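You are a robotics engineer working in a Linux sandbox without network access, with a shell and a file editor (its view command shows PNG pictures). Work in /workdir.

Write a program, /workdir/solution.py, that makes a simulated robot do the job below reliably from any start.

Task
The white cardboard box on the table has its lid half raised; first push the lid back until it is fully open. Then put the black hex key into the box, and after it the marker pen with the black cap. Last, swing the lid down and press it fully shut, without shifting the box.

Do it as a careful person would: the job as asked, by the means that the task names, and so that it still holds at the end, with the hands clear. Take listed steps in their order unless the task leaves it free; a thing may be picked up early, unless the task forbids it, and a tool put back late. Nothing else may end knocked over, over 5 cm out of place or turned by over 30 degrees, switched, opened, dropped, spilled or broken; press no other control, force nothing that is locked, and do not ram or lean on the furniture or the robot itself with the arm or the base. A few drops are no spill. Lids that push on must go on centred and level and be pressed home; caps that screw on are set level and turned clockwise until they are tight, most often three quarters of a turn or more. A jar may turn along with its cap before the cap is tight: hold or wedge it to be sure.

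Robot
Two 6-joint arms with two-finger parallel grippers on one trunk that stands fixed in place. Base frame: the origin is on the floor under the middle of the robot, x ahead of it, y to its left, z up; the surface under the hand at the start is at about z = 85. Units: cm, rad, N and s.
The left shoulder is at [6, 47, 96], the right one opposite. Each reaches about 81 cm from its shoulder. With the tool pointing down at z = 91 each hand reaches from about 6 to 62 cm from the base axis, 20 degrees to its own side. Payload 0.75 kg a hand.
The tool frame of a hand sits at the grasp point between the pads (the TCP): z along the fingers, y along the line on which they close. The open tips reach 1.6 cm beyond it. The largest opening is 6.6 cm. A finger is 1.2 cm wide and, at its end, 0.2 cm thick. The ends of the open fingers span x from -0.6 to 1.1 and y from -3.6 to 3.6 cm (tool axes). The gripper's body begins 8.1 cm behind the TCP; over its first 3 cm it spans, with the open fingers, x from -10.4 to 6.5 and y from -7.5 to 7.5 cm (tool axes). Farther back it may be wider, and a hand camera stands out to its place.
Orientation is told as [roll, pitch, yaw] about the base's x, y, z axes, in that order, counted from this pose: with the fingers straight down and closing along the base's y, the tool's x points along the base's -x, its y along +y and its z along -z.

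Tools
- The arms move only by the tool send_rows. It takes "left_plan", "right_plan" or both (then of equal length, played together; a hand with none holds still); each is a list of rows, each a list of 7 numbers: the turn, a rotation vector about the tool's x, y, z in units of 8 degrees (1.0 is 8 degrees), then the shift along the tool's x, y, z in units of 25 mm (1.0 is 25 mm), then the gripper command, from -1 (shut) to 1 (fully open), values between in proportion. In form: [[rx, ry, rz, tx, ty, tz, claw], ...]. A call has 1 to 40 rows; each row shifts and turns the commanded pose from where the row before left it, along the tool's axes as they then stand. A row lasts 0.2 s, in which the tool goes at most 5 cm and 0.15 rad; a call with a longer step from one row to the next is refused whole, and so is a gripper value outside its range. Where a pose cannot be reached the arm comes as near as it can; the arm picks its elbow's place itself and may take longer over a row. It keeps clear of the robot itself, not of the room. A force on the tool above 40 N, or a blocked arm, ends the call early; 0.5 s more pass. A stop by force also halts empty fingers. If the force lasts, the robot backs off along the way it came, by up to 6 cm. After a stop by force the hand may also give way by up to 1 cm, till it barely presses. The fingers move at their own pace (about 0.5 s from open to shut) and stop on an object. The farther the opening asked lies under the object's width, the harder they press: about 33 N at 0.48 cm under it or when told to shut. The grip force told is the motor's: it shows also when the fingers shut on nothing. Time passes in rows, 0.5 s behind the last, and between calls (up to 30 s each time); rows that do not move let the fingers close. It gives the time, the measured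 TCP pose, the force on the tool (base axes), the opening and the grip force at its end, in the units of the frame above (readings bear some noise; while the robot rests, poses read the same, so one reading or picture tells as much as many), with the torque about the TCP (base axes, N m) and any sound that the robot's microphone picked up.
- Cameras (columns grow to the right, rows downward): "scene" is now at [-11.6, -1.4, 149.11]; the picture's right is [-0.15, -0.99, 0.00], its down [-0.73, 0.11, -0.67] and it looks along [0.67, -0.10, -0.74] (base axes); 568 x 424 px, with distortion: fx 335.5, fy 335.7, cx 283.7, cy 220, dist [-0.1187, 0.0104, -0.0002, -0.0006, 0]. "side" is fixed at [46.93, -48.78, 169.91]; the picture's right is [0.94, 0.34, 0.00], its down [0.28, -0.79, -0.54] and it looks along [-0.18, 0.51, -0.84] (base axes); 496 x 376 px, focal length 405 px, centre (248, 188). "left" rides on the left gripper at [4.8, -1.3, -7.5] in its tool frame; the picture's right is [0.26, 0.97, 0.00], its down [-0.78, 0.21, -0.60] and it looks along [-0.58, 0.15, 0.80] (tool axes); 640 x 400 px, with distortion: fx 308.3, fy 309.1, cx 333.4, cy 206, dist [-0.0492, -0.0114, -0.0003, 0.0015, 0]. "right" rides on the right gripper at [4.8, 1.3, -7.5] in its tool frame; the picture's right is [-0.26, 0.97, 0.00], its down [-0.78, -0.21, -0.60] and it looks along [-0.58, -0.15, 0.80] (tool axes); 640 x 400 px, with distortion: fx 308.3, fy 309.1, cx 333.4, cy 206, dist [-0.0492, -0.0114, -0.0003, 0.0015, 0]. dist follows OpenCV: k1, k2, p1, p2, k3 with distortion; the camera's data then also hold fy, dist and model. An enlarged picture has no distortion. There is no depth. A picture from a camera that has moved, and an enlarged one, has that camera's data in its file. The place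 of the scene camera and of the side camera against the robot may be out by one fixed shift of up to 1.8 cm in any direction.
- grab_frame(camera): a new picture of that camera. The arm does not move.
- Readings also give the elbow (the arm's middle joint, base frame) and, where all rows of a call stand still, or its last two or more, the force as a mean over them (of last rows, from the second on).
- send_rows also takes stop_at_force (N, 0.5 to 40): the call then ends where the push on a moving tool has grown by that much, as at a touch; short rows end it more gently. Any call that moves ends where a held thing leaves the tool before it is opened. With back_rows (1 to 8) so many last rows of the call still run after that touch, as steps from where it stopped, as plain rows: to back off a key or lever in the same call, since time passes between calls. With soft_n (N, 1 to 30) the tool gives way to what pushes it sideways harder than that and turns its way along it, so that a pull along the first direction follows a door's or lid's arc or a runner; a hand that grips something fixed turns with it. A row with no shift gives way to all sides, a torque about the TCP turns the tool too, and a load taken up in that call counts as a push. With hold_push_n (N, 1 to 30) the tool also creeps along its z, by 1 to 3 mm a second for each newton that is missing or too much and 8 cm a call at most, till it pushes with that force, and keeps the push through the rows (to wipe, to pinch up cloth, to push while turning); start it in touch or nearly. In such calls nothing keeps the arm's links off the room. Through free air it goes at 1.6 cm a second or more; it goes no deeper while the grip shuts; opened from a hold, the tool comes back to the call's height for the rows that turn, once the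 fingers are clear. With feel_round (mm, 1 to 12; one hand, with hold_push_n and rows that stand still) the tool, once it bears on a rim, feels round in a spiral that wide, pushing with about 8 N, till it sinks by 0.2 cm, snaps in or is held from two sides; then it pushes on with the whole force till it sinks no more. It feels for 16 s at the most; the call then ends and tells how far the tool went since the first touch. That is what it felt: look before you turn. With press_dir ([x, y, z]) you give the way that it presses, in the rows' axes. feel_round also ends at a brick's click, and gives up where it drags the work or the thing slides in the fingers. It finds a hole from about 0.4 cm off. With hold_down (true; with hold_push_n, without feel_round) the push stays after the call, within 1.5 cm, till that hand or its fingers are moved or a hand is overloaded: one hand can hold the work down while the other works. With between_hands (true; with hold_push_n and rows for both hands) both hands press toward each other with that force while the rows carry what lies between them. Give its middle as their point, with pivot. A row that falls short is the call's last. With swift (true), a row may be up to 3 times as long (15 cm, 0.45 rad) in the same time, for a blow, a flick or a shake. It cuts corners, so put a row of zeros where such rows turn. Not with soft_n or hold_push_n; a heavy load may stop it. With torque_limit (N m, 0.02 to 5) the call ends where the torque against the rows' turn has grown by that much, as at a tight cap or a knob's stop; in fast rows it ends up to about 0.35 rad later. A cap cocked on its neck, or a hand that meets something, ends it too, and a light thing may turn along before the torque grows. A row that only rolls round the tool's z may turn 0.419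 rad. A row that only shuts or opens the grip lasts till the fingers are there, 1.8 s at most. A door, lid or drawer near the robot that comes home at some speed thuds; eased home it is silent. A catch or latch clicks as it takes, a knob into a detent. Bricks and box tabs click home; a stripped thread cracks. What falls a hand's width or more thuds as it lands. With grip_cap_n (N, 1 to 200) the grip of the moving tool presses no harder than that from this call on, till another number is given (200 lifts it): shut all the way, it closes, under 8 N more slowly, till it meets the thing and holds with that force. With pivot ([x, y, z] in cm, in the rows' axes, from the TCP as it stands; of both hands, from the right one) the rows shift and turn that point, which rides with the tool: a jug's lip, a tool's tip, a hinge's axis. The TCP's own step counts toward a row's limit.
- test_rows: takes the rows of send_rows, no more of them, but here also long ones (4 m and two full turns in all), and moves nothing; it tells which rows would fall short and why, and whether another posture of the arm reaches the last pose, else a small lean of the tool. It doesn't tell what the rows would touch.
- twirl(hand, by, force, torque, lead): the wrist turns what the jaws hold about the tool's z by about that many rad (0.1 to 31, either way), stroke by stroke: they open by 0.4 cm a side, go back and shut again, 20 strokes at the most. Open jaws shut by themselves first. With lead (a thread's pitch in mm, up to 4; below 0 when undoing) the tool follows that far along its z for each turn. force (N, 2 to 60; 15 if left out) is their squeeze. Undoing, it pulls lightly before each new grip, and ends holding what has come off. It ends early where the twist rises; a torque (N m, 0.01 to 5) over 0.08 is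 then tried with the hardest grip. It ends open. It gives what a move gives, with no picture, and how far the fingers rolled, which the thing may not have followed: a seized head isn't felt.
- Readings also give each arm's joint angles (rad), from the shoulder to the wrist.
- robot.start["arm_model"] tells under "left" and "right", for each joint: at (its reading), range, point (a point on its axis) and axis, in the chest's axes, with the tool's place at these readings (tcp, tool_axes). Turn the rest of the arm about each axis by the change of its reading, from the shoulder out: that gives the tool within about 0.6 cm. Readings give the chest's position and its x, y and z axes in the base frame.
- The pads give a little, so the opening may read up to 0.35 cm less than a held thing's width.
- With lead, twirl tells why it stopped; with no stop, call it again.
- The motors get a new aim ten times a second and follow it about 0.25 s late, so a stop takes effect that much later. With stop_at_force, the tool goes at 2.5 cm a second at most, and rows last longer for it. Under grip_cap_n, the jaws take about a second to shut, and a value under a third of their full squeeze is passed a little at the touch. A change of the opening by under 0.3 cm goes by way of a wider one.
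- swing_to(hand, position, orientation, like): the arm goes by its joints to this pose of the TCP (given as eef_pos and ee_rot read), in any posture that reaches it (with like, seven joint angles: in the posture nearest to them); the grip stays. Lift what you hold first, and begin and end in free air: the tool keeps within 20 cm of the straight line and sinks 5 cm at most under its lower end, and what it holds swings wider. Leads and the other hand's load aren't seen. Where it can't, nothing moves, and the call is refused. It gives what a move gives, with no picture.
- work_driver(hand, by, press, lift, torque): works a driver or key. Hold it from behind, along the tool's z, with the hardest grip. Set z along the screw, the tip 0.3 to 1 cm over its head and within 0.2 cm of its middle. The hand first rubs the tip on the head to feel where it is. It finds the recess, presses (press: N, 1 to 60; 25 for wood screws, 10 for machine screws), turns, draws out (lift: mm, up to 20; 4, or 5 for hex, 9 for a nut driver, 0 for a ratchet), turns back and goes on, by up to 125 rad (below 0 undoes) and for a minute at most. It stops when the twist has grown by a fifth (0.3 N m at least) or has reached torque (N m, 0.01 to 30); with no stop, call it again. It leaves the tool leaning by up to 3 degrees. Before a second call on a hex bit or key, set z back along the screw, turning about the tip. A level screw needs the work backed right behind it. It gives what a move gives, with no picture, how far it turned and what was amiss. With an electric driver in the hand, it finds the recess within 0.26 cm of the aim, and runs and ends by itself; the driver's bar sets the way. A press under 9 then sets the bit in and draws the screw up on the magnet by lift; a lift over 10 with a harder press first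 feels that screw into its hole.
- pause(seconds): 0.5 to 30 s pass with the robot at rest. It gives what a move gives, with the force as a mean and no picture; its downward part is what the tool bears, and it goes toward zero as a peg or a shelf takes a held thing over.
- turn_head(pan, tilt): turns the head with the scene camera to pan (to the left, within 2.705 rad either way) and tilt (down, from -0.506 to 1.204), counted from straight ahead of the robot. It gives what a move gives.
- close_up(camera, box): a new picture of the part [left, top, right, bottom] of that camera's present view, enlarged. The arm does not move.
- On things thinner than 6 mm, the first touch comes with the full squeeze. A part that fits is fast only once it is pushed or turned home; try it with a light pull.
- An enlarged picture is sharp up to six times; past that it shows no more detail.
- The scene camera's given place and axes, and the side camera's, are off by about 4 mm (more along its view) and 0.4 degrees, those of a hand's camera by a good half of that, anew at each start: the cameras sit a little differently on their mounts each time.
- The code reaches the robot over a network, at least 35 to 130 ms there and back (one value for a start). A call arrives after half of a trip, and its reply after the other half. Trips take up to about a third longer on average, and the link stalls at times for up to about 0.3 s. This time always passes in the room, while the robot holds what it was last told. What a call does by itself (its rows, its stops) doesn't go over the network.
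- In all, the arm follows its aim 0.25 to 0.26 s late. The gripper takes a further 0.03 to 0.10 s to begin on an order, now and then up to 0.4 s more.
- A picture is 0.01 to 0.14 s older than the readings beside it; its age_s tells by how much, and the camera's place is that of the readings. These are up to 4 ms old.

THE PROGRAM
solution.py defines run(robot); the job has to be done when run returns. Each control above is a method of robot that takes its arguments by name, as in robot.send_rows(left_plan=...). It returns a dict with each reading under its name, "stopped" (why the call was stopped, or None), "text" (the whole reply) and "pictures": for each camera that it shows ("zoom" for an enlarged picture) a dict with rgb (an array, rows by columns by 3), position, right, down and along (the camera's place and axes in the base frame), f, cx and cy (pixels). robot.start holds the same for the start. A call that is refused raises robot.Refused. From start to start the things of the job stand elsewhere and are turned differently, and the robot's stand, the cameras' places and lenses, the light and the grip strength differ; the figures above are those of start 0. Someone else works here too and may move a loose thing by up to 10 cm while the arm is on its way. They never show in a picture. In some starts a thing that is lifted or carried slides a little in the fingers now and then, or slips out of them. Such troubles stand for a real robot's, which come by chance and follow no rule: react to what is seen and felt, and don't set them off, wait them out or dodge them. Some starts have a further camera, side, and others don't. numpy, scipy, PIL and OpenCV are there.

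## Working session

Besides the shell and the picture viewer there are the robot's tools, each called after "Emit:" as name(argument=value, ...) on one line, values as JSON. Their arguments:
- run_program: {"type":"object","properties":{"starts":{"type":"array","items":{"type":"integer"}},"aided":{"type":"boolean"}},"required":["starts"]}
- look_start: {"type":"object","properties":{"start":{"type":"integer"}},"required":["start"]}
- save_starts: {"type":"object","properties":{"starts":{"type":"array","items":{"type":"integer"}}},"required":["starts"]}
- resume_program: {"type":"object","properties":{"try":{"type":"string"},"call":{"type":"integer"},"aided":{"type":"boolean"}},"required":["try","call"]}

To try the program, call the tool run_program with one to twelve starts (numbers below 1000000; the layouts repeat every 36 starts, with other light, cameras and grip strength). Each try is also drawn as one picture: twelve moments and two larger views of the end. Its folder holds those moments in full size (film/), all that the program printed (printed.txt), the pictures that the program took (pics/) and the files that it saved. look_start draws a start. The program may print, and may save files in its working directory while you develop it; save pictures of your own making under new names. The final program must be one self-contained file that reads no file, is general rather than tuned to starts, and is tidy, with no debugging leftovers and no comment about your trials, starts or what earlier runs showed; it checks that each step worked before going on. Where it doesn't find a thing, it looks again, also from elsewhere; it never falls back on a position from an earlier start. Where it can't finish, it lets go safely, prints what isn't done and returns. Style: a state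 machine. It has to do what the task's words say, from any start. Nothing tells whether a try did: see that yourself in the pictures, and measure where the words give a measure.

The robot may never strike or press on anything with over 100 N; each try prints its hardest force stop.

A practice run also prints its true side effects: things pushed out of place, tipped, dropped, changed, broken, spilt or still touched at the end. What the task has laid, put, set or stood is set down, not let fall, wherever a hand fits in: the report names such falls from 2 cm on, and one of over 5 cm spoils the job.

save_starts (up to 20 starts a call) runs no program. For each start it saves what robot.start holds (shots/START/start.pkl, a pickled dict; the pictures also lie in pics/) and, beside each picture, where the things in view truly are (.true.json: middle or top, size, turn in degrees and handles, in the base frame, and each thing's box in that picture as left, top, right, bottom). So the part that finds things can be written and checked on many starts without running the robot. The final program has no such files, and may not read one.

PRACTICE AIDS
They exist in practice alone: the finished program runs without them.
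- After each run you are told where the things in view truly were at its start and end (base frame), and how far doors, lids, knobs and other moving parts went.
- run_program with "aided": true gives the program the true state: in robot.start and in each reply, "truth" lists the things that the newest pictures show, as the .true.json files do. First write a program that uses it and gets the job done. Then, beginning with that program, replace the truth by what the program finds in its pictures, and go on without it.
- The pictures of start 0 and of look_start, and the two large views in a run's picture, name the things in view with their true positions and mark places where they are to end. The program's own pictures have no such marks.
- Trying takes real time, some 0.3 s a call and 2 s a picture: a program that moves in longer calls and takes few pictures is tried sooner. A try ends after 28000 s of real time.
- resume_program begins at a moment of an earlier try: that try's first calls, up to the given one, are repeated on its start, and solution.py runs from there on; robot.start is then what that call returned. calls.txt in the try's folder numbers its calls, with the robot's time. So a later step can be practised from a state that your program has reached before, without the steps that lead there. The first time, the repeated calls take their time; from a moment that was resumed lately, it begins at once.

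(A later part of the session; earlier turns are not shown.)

View /workdir/v/a.png

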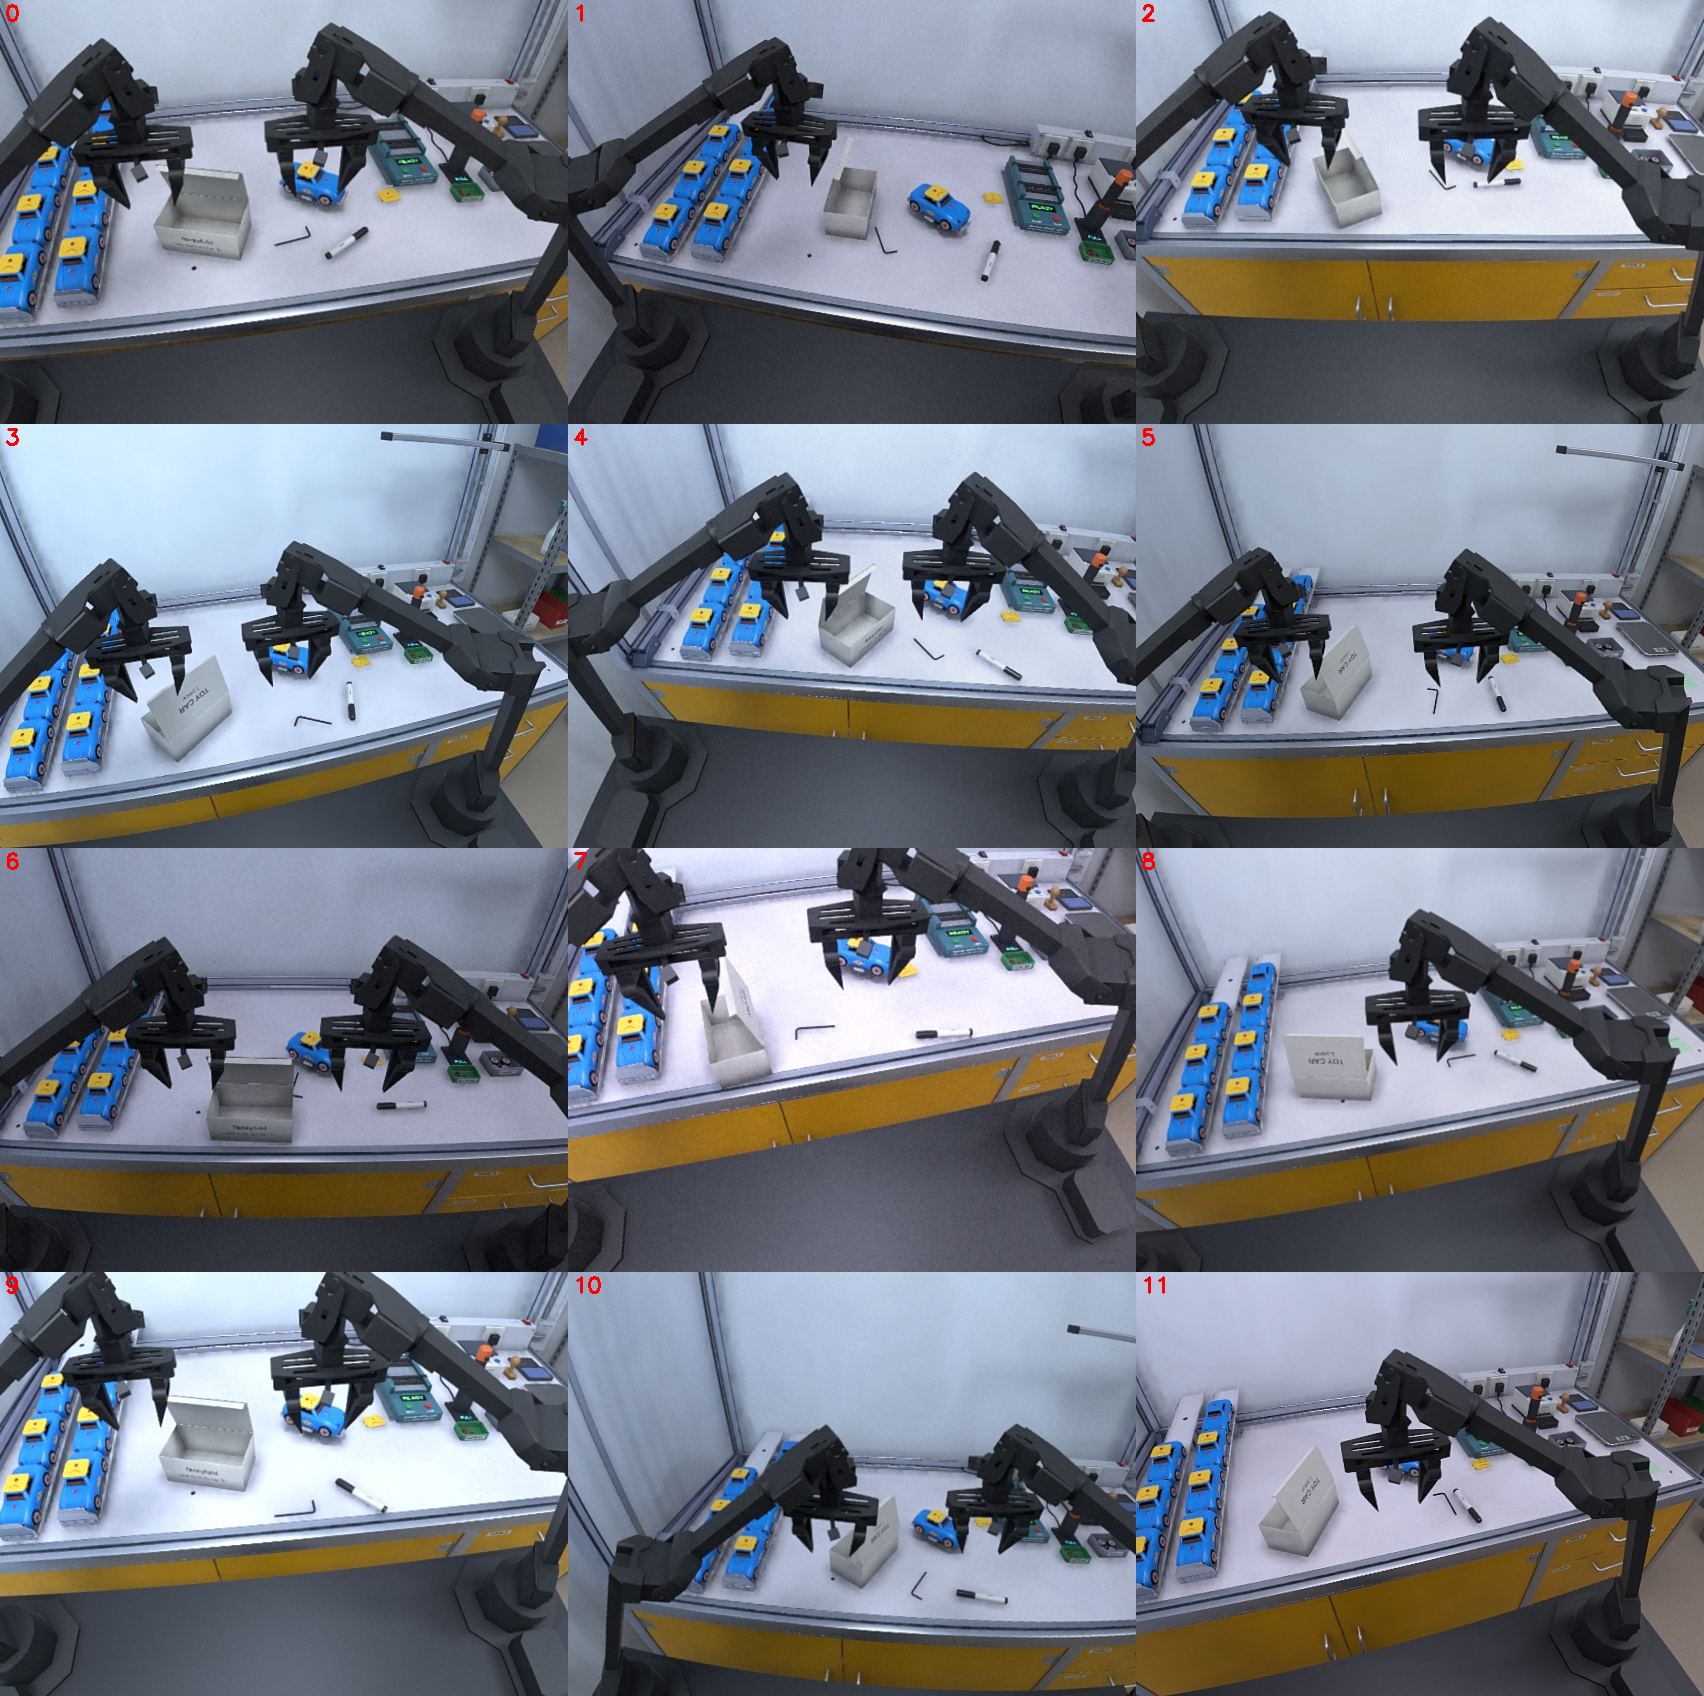

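View /workdir/v/b.png

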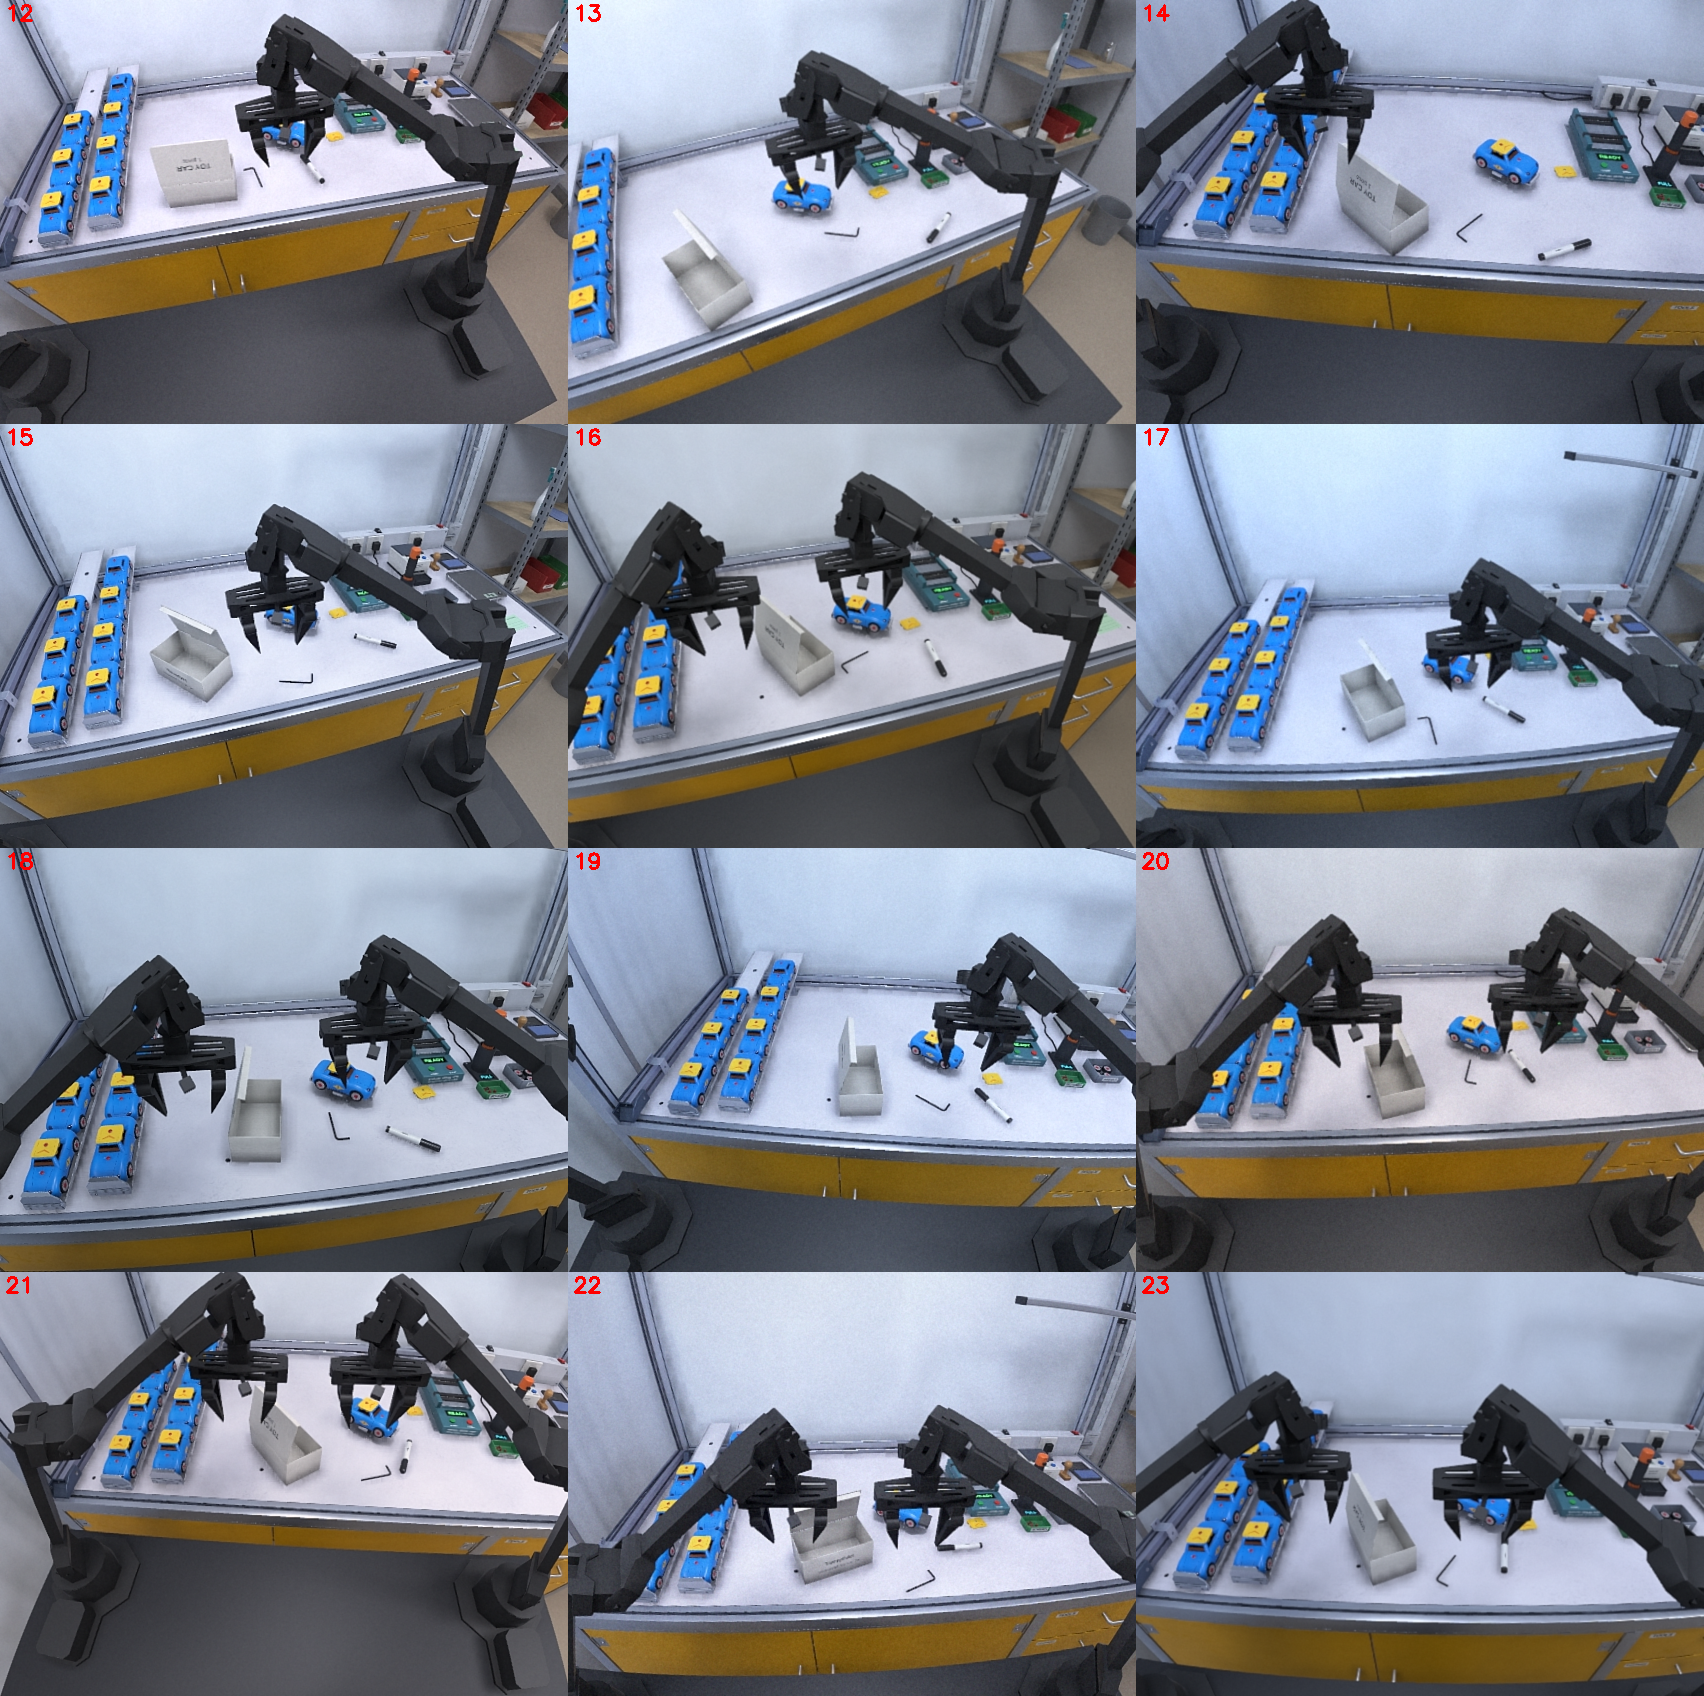

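View /workdir/v/c.png

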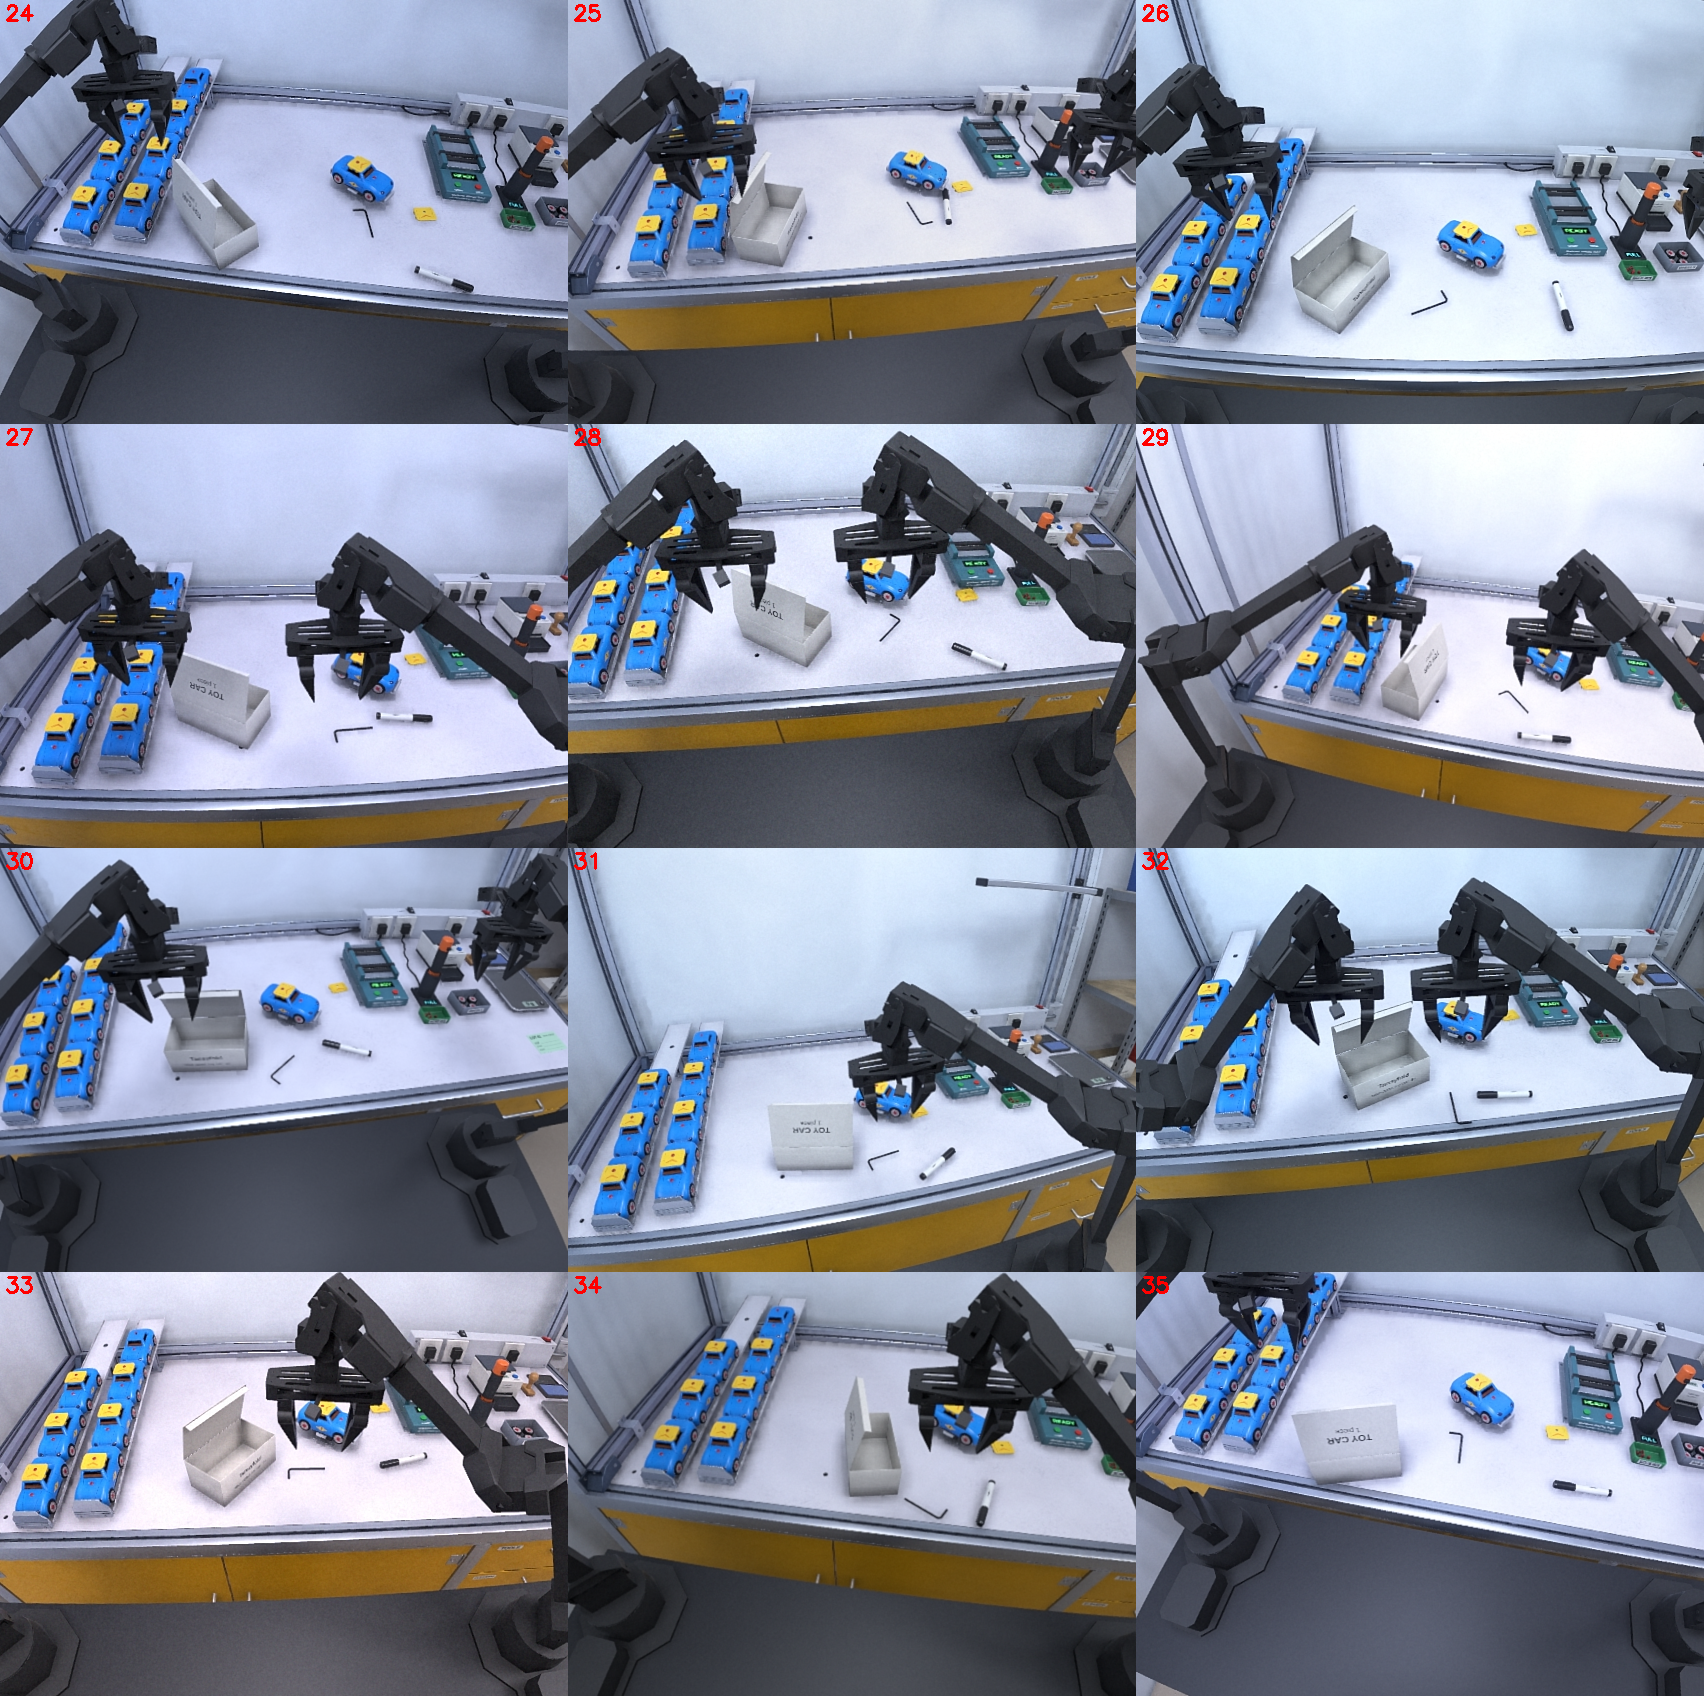

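```bash
cd /workdir; python3 -c "
import pickle,numpy as np
for s in range(40):
    d=pickle.load(open(f'shots/{s}/start.pkl','rb'))
    p=d['pictures']
    print(s,d['left_eef_pos'],d['left_ee_rot'],d['right_eef_pos'],d['right_ee_rot'],d['head pan, tilt'],p['scene']['position'],p['scene']['f'],p['scene']['rgb'].shape[:2],p['left']['f'],p['side']['position'],d['arm_model']['left']['point'][1],d['chest position'])
"
```

```text
0 [26.93, 10.9, 115.02] [0.011, 0.005, 0.0] [25.93, -13.0, 115.09] [-0.009, 0.002, 0.0] [-0.152, 0.831] [-11.6   -1.4  149.11] 335.5 (424, 568) 308.3 [ 46.93 -48.78 169.91] [6.0, 47.0, 0.0] [0.0, -0.0, 96.0]
1 [29.89, 19.13, 115.13] [0.007, 0.005, 0.0] [30.07, -46.98, 115.81] [0.0, 0.007, 0.0] [0.188, 0.798] [-11.44   1.77 149.43] 318.2 (424, 568) 308.3 [  42.09 -113.6   166.36] [6.0, 47.0, 0.0] [-0.01, -0.0, 96.0]
2 [30.89, 17.46, 115.08] [0.009, 0.007, 0.0] [27.69, -8.69, 115.06] [-0.009, 0.006, 0.002] [0.002, 0.855] [-1.164e+01  2.000e-02  1.489e+02] 335.4 (424, 568) 308.3 [ 87.75  32.3  167.36] [6.0, 47.0, 0.0] [-0.01, 0.0, 95.98]
3 [27.29, 9.9, 115.05] [0.011, 0.007, -0.001] [25.96, -12.87, 115.05] [-0.008, 0.005, -0.002] [-0.237, 0.658] [-10.81  -2.39 150.79] 304.8 (424, 568) 308.3 [ 79.14 -43.29 164.88] [6.0, 47.0, 0.0] [-0.0, -0.02, 96.01]
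4 [25.72, 13.57, 115.13] [0.009, 0.005, 0.0] [27.25, -10.07, 115.07] [-0.01, 0.007, 0.0] [0.098, 0.84] [-11.58   0.89 149.03] 300.9 (424, 568) 308.3 [ 75.27 -62.45 154.53] [6.0, 47.0, 0.0] [0.01, 0.01, 96.02]
5 [30.18, 18.59, 115.08] [0.009, 0.005, 0.0] [27.45, -9.48, 115.02] [-0.011, 0.007, 0.0] [-0.068, 0.646] [-10.49  -0.7  150.92] 296.4 (424, 568) 308.3 [ 97.66 -12.47 166.1 ] [6.0, 47.0, 0.0] [0.01, -0.0, 95.97]
6 [25.74, 13.39, 115.16] [0.009, 0.005, -0.002] [25.51, -13.83, 115.09] [-0.01, 0.005, 0.0] [0.0, 0.723] [-1.0850e+01  1.0000e-02  1.5015e+02] 333.0 (424, 568) 308.3 [ 57.76 -78.49 145.15] [6.0, 47.0, 0.0] [0.0, 0.02, 96.0]
7 [25.7, 13.43, 115.14] [0.009, 0.007, -0.002] [26.63, -11.57, 115.12] [-0.01, 0.005, 0.002] [-0.218, 0.939] [-12.44  -1.83 148.15] 358.4 (424, 568) 308.3 [ 87.92  15.66 159.7 ] [6.0, 47.0, 0.0] [-0.01, -0.01, 96.0]
8 [26.42, 76.68, 114.52] [-0.012, 0.01, 0.0] [26.82, -11.05, 115.09] [-0.011, 0.005, 0.002] [-0.215, 0.787] [-11.43  -2.03 149.53] 312.1 (424, 568) 308.3 [ 51.54 -62.59 188.24] [6.0, 47.0, 0.0] [-0.01, 0.0, 95.98]
9 [30.76, 17.63, 115.11] [0.009, 0.007, -0.002] [26.98, -10.62, 115.02] [-0.01, 0.005, 0.0] [-0.105, 0.897] [-11.97  -0.92 148.53] 348.4 (424, 568) 308.3 [ 63.   -36.9  169.23] [6.0, 47.0, 0.0] [0.0, -0.01, 96.01]
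10 [27.91, 8.12, 115.07] [0.011, 0.005, -0.002] [29.7, -19.37, 115.16] [-0.008, 0.005, 0.0] [0.099, 0.581] [-10.25   1.04 151.59] 297.5 (424, 568) 308.3 [ 95.32 -36.08 152.78] [6.0, 47.0, 0.0] [-0.0, -0.02, 96.03]
11 [26.48, 64.48, 114.43] [-0.019, 0.023, 0.0] [27.18, -10.14, 115.02] [-0.011, 0.007, 0.0] [-0.291, 0.73] [-11.31  -2.81 150.08] 333.4 (424, 568) 308.3 [ 88.76 -51.49 165.76] [6.0, 47.0, 0.0] [0.0, 0.0, 95.99]
12 [24.94, 66.12, 114.43] [-0.017, 0.021, 0.0] [26.8, -11.12, 115.11] [-0.009, 0.005, 0.002] [-0.216, 0.908] [-12.22  -1.86 148.43] 295.9 (424, 568) 308.3 [109.9   14.63 176.93] [6.0, 47.0, 0.0] [0.01, 0.0, 96.02]
13 [30.04, 47.03, 115.83] [0.0, 0.005, 0.0] [30.86, -17.48, 115.13] [-0.009, 0.007, 0.0] [-0.429, 0.768] [-11.97  -4.   149.71] 315.6 (424, 568) 308.3 [ 94.84  21.92 179.73] [6.0, 47.0, 0.0] [0.02, 0.0, 95.99]
14 [30.72, 17.71, 115.12] [0.009, 0.007, -0.002] [30.04, -46.99, 115.8] [0.002, 0.007, -0.004] [0.087, 0.827] [-11.5    0.82 149.15] 356.3 (424, 568) 308.3 [ 62.79 -63.09 164.09] [6.0, 47.0, 0.0] [0.01, -0.0, 96.02]
15 [26.87, 76.34, 114.5] [-0.012, 0.01, 0.002] [26.72, -11.31, 115.1] [-0.009, 0.005, 0.002] [-0.276, 0.757] [-11.41  -2.63 149.81] 301.1 (424, 568) 308.3 [ 75.64 -53.97 193.14] [6.0, 47.0, 0.0] [0.01, -0.01, 95.99]
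16 [28.26, 6.83, 114.94] [0.009, 0.003, 0.0] [30.88, -17.38, 115.15] [-0.007, 0.007, 0.0] [-0.272, 0.766] [-11.44  -2.58 149.73] 320.9 (424, 568) 308.3 [ 98.33  15.36 146.33] [6.0, 47.0, 0.0] [-0.01, 0.01, 95.98]
17 [25.84, 65.17, 114.23] [-0.016, 0.019, 0.002] [25.88, -13.13, 115.15] [-0.007, 0.007, 0.002] [-0.07, 0.648] [-10.5   -0.71 150.9 ] 293.8 (424, 568) 308.3 [ 83.87 -55.5  157.07] [6.0, 47.0, 0.0] [0.0, 0.01, 95.99]
18 [27.59, 9.12, 115.05] [0.011, 0.007, -0.002] [30.16, -18.59, 115.12] [-0.009, 0.005, 0.002] [-0.136, 0.658] [-10.62  -1.37 150.79] 351.2 (424, 568) 308.3 [ 22.64 -96.58 186.86] [6.0, 47.0, 0.0] [0.0, -0.0, 96.01]
19 [26.45, 63.98, 114.7] [0.0, -0.002, 0.004] [30.95, -17.21, 115.08] [-0.009, 0.006, 0.0] [0.075, 0.752] [-11.04   0.73 149.86] 299.3 (424, 568) 308.3 [ 54.24 -61.07 174.94] [6.0, 47.0, 0.0] [-0.0, -0.0, 96.0]
20 [27.83, 8.17, 115.05] [0.009, 0.007, -0.004] [29.28, -19.97, 115.2] [-0.007, 0.005, 0.0] [-0.047, 0.768] [-11.11  -0.46 149.71] 317.8 (424, 568) 308.3 [ 79.45  46.24 148.69] [6.0, 47.0, 0.0] [-0.0, -0.02, 96.01]
21 [27.1, 10.32, 115.08] [0.01, 0.007, -0.002] [27.13, -10.24, 115.06] [-0.01, 0.005, 0.0] [0.068, 0.939] [-12.25   0.58 148.16] 293.0 (424, 568) 308.3 [ 84.46 -47.2  158.82] [6.0, 47.0, 0.0] [-0.0, -0.0, 96.0]
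22 [28.03, 7.76, 115.04] [0.011, 0.005, 0.0] [25.42, -13.95, 115.14] [-0.009, 0.004, 0.0] [-0.051, 0.628] [-10.41  -0.51 151.1 ] 313.4 (424, 568) 308.3 [ 91.86 -60.01 146.69] [6.0, 47.0, 0.0] [0.01, -0.0, 95.98]
23 [30.42, 18.24, 115.09] [0.008, 0.007, -0.002] [27.49, -9.38, 115.01] [-0.01, 0.007, 0.004] [0.023, 0.651] [-10.5    0.23 150.87] 341.4 (424, 568) 308.3 [ 81.83 -26.27 168.18] [6.0, 47.0, 0.0] [-0.02, 0.02, 95.99]
24 [27.94, 31.23, 118.29] [0.005, 0.007, 0.0] [30.07, -47.03, 115.81] [-0.001, 0.007, 0.002] [0.134, 0.864] [-11.79   1.21 148.81] 318.1 (424, 568) 308.3 [ 91.45 -29.88 157.68] [6.0, 47.0, 0.0] [-0.0, -0.0, 96.01]
25 [30.27, 18.53, 115.1] [0.009, 0.005, 0.002] [30.03, -47.06, 115.82] [-0.002, 0.005, 0.0] [-0.079, 0.792] [-11.28  -0.75 149.48] 331.7 (424, 568) 308.3 [100.63 -94.15 164.48] [6.0, 47.0, 0.0] [-0.01, -0.01, 96.01]
26 [30.54, 28.69, 118.65] [0.005, 0.005, 0.0] [30.03, -46.99, 115.82] [-0.002, 0.007, 0.003] [0.019, 0.688] [-10.67   0.2  150.49] 343.7 (424, 568) 308.3 [ 39.91 -57.07 177.73] [6.0, 47.0, 0.0] [-0.01, 0.0, 96.0]
27 [30.81, 17.5, 115.12] [0.007, 0.009, -0.002] [27.05, -10.58, 115.09] [-0.009, 0.005, 0.0] [-0.044, 0.642] [-10.47  -0.45 150.96] 357.1 (424, 568) 308.3 [ 65.41 -69.16 155.  ] [6.0, 47.0, 0.0] [0.01, -0.01, 95.99]
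28 [26.36, 12.23, 115.14] [0.009, 0.005, -0.002] [26.74, -11.23, 115.08] [-0.009, 0.007, 0.002] [-0.098, 0.873] [-11.8   -0.87 148.74] 341.4 (424, 568) 308.3 [ 81.97 -39.6  165.42] [6.0, 47.0, 0.0] [-0.01, -0.01, 95.98]
29 [29.86, 19.18, 115.17] [0.007, 0.003, -0.002] [27.52, -9.22, 115.04] [-0.012, 0.005, 0.0] [0.227, 0.675] [-10.87   2.28 150.63] 301.3 (424, 568) 308.3 [ 97.01   7.68 151.46] [6.0, 47.0, 0.0] [-0.0, 0.0, 96.0]
30 [26.05, 12.85, 115.13] [0.008, 0.005, 0.0] [30.06, -47.01, 115.8] [-0.002, 0.007, -0.002] [-0.133, 0.935] [-12.28  -1.13 148.19] 301.3 (424, 568) 308.3 [ 45.84 -62.06 169.24] [6.0, 47.0, 0.0] [0.02, -0.0, 95.99]
31 [30.07, 46.97, 115.8] [0.0, 0.007, 0.0] [31.02, -17.06, 115.14] [-0.007, 0.005, 0.0] [-0.197, 0.579] [-10.39  -2.06 151.61] 320.8 (424, 568) 308.3 [ 28.73 -64.12 169.32] [6.0, 47.0, 0.0] [0.01, -0.01, 96.0]
32 [28.49, 6.4, 114.96] [-0.016, -0.007, -0.001] [26.38, -12.04, 115.08] [-0.011, 0.005, 0.002] [-0.126, 0.815] [-11.46  -1.16 149.27] 335.8 (424, 568) 308.3 [ 73.63 -45.39 161.97] [6.0, 47.0, 0.0] [0.0, 0.01, 96.03]
33 [24.6, 66.48, 114.35] [-0.019, 0.019, 0.0] [28.14, -7.15, 115.05] [-0.011, 0.005, 0.002] [-0.052, 0.855] [-11.65  -0.47 148.9 ] 355.2 (424, 568) 308.3 [ 54.45 -66.08 171.56] [6.0, 47.0, 0.0] [0.01, -0.01, 96.01]
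34 [24.77, 66.3, 114.43] [-0.019, 0.021, 0.0] [27.81, -8.31, 115.0] [-0.012, 0.007, 0.002] [0.148, 0.888] [-11.97   1.3  148.61] 352.3 (424, 568) 308.3 [104.1   24.94 173.41] [6.0, 47.0, 0.0] [0.0, 0.0, 96.01]
35 [27.22, 31.83, 119.46] [0.005, 0.005, 0.0] [30.08, -47.01, 115.84] [-0.002, 0.005, 0.004] [0.211, 1.014] [-12.98   1.65 147.55] 324.9 (424, 568) 308.3 [ 88.78   0.93 163.55] [6.0, 47.0, 0.0] [0.01, -0.0, 96.03]
36 [25.56, 13.79, 115.13] [0.009, 0.003, 0.0] [26.27, -12.35, 115.07] [-0.011, 0.005, 0.0] [0.049, 0.632] [-10.42   0.51 151.07] 327.9 (424, 568) 308.3 [ 65.17 -49.05 162.95] [6.0, 47.0, 0.0] [0.01, 0.01, 96.02]
37 [29.61, 19.58, 115.14] [0.007, 0.005, 0.0] [30.06, -46.99, 115.82] [0.0, 0.007, 0.0] [-0.098, 0.782] [-11.23  -0.93 149.58] 313.4 (424, 568) 308.3 [ 58.31 -71.74 161.42] [6.0, 47.0, 0.0] [0.01, -0.01, 96.0]
38 [28.91, 20.58, 115.16] [0.007, 0.005, 0.001] [30.05, -46.97, 115.81] [0.0, 0.007, -0.004] [0.094, 0.712] [-10.84   0.94 150.26] 340.7 (424, 568) 308.3 [101.44   3.63 167.71] [6.0, 47.0, 0.0] [0.0, 0.02, 96.0]
39 [26.89, 10.92, 115.09] [0.009, 0.005, -0.002] [26.9, -10.89, 115.01] [-0.01, 0.005, 0.0] [-0.321, 0.754] [-11.52  -3.07 149.85] 302.0 (424, 568) 308.3 [ 83.76 -27.63 168.18] [6.0, 47.0, 0.0] [-0.01, 0.01, 96.01]
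```

```bash
cd /workdir; cat > solution.py <<'E'
import numpy as np, time, pickle, os
def show(tag,r):
    print('==',tag, list(r['pictures']), r['stopped'])
    print(r['text'])
def run(robot):
    print(os.getcwd(), [m for m in dir(robot) if not m.startswith('_')])
    print(robot.start.keys())
    r=robot.close_up(camera='scene',box=[140,150,270,270]); show('cu',r)
    print({k:v for k,v in r['pictures']['zoom'].items() if k!='rgb'}, r['pictures']['zoom']['rgb'].shape)
    r=robot.close_up(camera='scene',box=[250,100,400,210]); 
    r=robot.close_up(camera='side',box=[150,20,300,170]); 
    r=robot.close_up(camera='side',box=[250,100,380,240]); 
    r=robot.close_up(camera='left',box=[150,70,380,330]); 
    z=[0,0,0,0,0,0,1]
    r=robot.send_rows(right_plan=[z]); show('zero',r)
    r=robot.send_rows(right_plan=[z]); show('zero',r)
    r=robot.send_rows(right_plan=[[0,0,0,0,0,1,1]]*2); show('down5',r)
    r=robot.send_rows(right_plan=[[0,0,0,0,0,-1,-1]]*2); show('up5',r)
    r=robot.send_rows(right_plan=[[0,0,0,0,0,0,-1]]*2); show('shut',r)
    r=robot.test_rows(right_plan=[[0,0,0,-20,0,0,-1]]); show('test',r); print(r.keys())
    r=robot.turn_head(pan=0,tilt=0.8); show('head',r)
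    r=robot.pause(seconds=0.5); show('pause',r)
    r=robot.grab_frame(camera='right'); show('grab',r)
    print(r.keys()); print(r.get('truth'))
E
```

```text
(no output)
```

Emit:
run_program(starts=[0], aided=true)

```text
start 0: the program ran to its end; ended at 8 s after 14 calls; force stops 0; side effects: none; picture: runs/003_start0/film.png
truly, at the start (base frame, cm): box lid middle [47.6, 6.4, 99.7], turned to 74.9 degrees (shut 0.0, open 150.0); hex key middle [40.9, -12.8, 85.2], turned -81.0 degrees; toy box middle [43.9, 7.6, 89.3], turned -108.0 degrees; marker pen middle [36.3, -25.8, 85.9], turned -60.0 degrees; car roof middle [38.2, 36.1, 93.3], turned -90.0 degrees; front left wheel middle [32.3, 32.5, 87.8], turned to 0.1 degrees (shut 0.0, open 360.0); front right wheel middle [47.9, -22.7, 89.7], turned to 0.0 degrees (shut 0.0, open 360.0); car roof middle [54.7, -19.4, 94.1], turned -35.0 degrees; rear left wheel middle [42.2, 32.4, 89.4], turned to 0.1 degrees (shut 0.0, open 360.0); toy car middle [36.9, 36.1, 90.4], turned -90.0 degrees; rear right wheel middle [53.6, -14.5, 89.7], turned to 0.0 degrees (shut 0.0, open 360.0); toy car middle [53.7, -20.8, 91.5], turned -35.0 degrees; front left wheel middle [48.5, 32.5, 90.5], turned to 0.3 degrees (shut 0.0, open 360.0); front left wheel middle [53.9, -26.9, 89.7], turned to 0.0 degrees (shut 0.0, open 360.0); car roof middle [54.3, 36.1, 95.9], turned -90.0 degrees; toy car middle [53.0, 36.1, 93.0], turned -90.0 degrees
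truly, at the end (base frame, cm): box lid middle [47.6, 6.4, 99.7], turned to 74.9 degrees (shut 0.0, open 150.0); hex key middle [40.9, -12.8, 85.2], turned -81.0 degrees; toy box middle [43.9, 7.6, 89.3], turned -108.0 degrees; marker pen middle [36.3, -25.8, 85.9], turned -60.0 degrees; car roof middle [38.2, 36.1, 93.3], turned -90.0 degrees; front left wheel middle [32.3, 32.5, 87.8], turned to 0.1 degrees (shut 0.0, open 360.0); front right wheel middle [47.9, -22.7, 89.7], turned to 0.0 degrees (shut 0.0, open 360.0); rear left wheel middle [42.2, 32.4, 89.4], turned to 0.1 degrees (shut 0.0, open 360.0); car roof middle [54.7, -19.4, 94.1], turned -35.0 degrees; toy car middle [36.9, 36.1, 90.4], turned -90.0 degrees; rear right wheel middle [53.6, -14.5, 89.7], turned to 0.0 degrees (shut 0.0, open 360.0); toy car middle [53.7, -20.8, 91.5], turned -35.0 degrees; front left wheel middle [48.5, 32.5, 90.5], turned to 0.3 degrees (shut 0.0, open 360.0); bonnet screw middle [49.7, 36.2, 93.3], turned -90.0 degrees; front left wheel middle [53.9, -26.9, 89.7], turned to 0.0 degrees (shut 0.0, open 360.0); car roof middle [54.3, 36.1, 95.9], turned -90.0 degrees
truly, parts that move: box lid turns from 0 (shut) to 150 (open) degrees: 74.9 at the start, 74.9 to 74.9 on the way, 74.9 at the end; front left wheel turns from 0 (shut) to 360 (open) degrees: 0.1 at the start, 0.1 to 0.1 on the way, 0.1 at the end; front right wheel turns from 0 (shut) to 360 (open) degrees: 0 at the start, 0 to 0 on the way, 0 at the end; rear left wheel turns from 0 (shut) to 360 (open) degrees: 0.1 at the start, 0.1 to 0.1 on the way, 0.1 at the end; rear right wheel turns from 0 (shut) to 360 (open) degrees: 0 at the start, 0 to 0 on the way, 0 at the end; front left wheel turns from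 0 (shut) to 360 (open) degrees: 0.3 at the start, 0.3 to 0.3 on the way, 0.3 at the end; front left wheel turns from 0 (shut) to 360 (open) degrees: 0 at the start, 0 to 0 on the way, 0 at the end; rear left wheel turns from 0 (shut) to 360 (open) degrees: 0.1 at the start, 0.1 to 0.1 on the way, 0.1 at the end
text', 'taken', 'truth', 'pictures'])
[{'name': 'box lid', 'centre': [47.6, 6.4, 99.7], 'handles': [[46.5, 6.7, 104.4]], 'moves': 'turns', 'axis': [0.31, 0.95, 0.0], 'pivot': [49.2, 5.8, 93.7], 'now': 74.9, 'shut_open': [0.0, 150.0]}, {'name': 'hex key', 'centre': [40.9, -12.8, 85.2], 'size': [9.5, 3.6, 0.5], 'yaw': -81.0, 'tilt': 0, 'foot_top_z': [85.0, 85.5], 'handles': [[39.3, -12.1, 85.2]]}, {'name': 'toy box', 'centre': [43.9, 7.6, 89.3], 'size': [19.5, 11.2, 8.6], 'yaw': -108.0, 'tilt': 0, 'foot_top_z': [85.0, 93.6]}, {'name': 'marker pen', 'centre': [36.3, -25.8, 85.9], 'size': [13.5, 2.0, 1.8], 'yaw': -60.0, 'tilt': 0, 'foot_top_z': [85.0, 86.8]}, {'name': 'car roof', 'centre': [38.2, 36.1, 93.3], 'size': [5.7, 4.5, 0.7], 'yaw': -90.0, 'tilt': 9, 'foot_top_z': [92.6, 94.0]}, {'name': 'front left wheel', 'centre': [32.3, 32.5, 87.8], 'moves': 'turns', 'axis': [-0.01, -1.0, 0.0], 'pivot': [32.3, 32.5, 87.8], 'now': 0.1, 'shut_open': [0.0, 360.0]}, {'name': 'front right wheel', 'centre': [47.9, -22.7, 89.7], 'moves': 'turns', 'axis': [0.82, -0.57, 0.0], 'pivot': [47.9, -22.7, 89.7], 'now': 0.0, 'shut_open': [0.0, 360.0]}, {'name': 'rear left wheel', 'centre': [42.2, 32.4, 89.4], 'moves': 'turns', 'axis': [-0.01, -1.0, 0.0], 'pivot': [42.2, 32.4, 89.4], 'now': 0.1, 'shut_open': [0.0, 360.0]}, {'name': 'car roof', 'centre': [54.7, -19.4, 94.1], 'size': [5.7, 4.5, 0.7], 'yaw': -35.0, 'tilt': 0, 'foot_top_z': [93.8, 94.5]}, {'name': 'toy car', 'centre': [36.9, 36.1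, 90.4], 'size': [8.4, 16.4, 5.4], 'yaw': -90.0, 'tilt': 9, 'foot_top_z': [86.4, 94.4]}, {'name': 'rear right wheel', 'centre': [53.6, -14.5, 89.7], 'moves': 'turns', 'axis': [0.82, -0.57, 0.0], 'pivot': [53.6, -14.5, 89.7], 'now': 0.0, 'shut_open': [0.0, 360.0]}, {'name': 'toy car', 'centre': [53.7, -20.8, 91.5], 'size': [8.4, 16.4, 5.4], 'yaw': -35.0, 'tilt': 0, 'foot_top_z': [88.7, 94.2]}, {'name': 'front left wheel', 'centre': [48.5, 32.5, 90.5], 'moves': 'turns', 'axis': [-0.01, -1.0, 0.0], 'pivot': [48.5, 32.5, 90.5], 'now': 0.3, 'shut_open': [0.0, 360.0]}, {'name': 'bonnet screw', 'centre': [49.7, 36.2, 93.3], 'size': [0.9, 0.9, 1.0], 'yaw': -90.0, 'tilt': 9, 'foot_top_z': [92.7, 93.9]}, {'name': 'front left wheel', 'centre': [53.9, -26.9, 89.7], 'moves': 'turns', 'axis': [0.82, -0.57, 0.0], 'pivot': [53.9, -26.9, 89.7], 'now': 0.0, 'shut_open': [0.0, 360.0]}, {'name': 'car roof', 'centre': [54.3, 36.1, 95.9], 'size': [5.7, 4.5, 0.7], 'yaw': -90.0, 'tilt': 9, 'foot_top_z': [95.2, 96.6]}]
```

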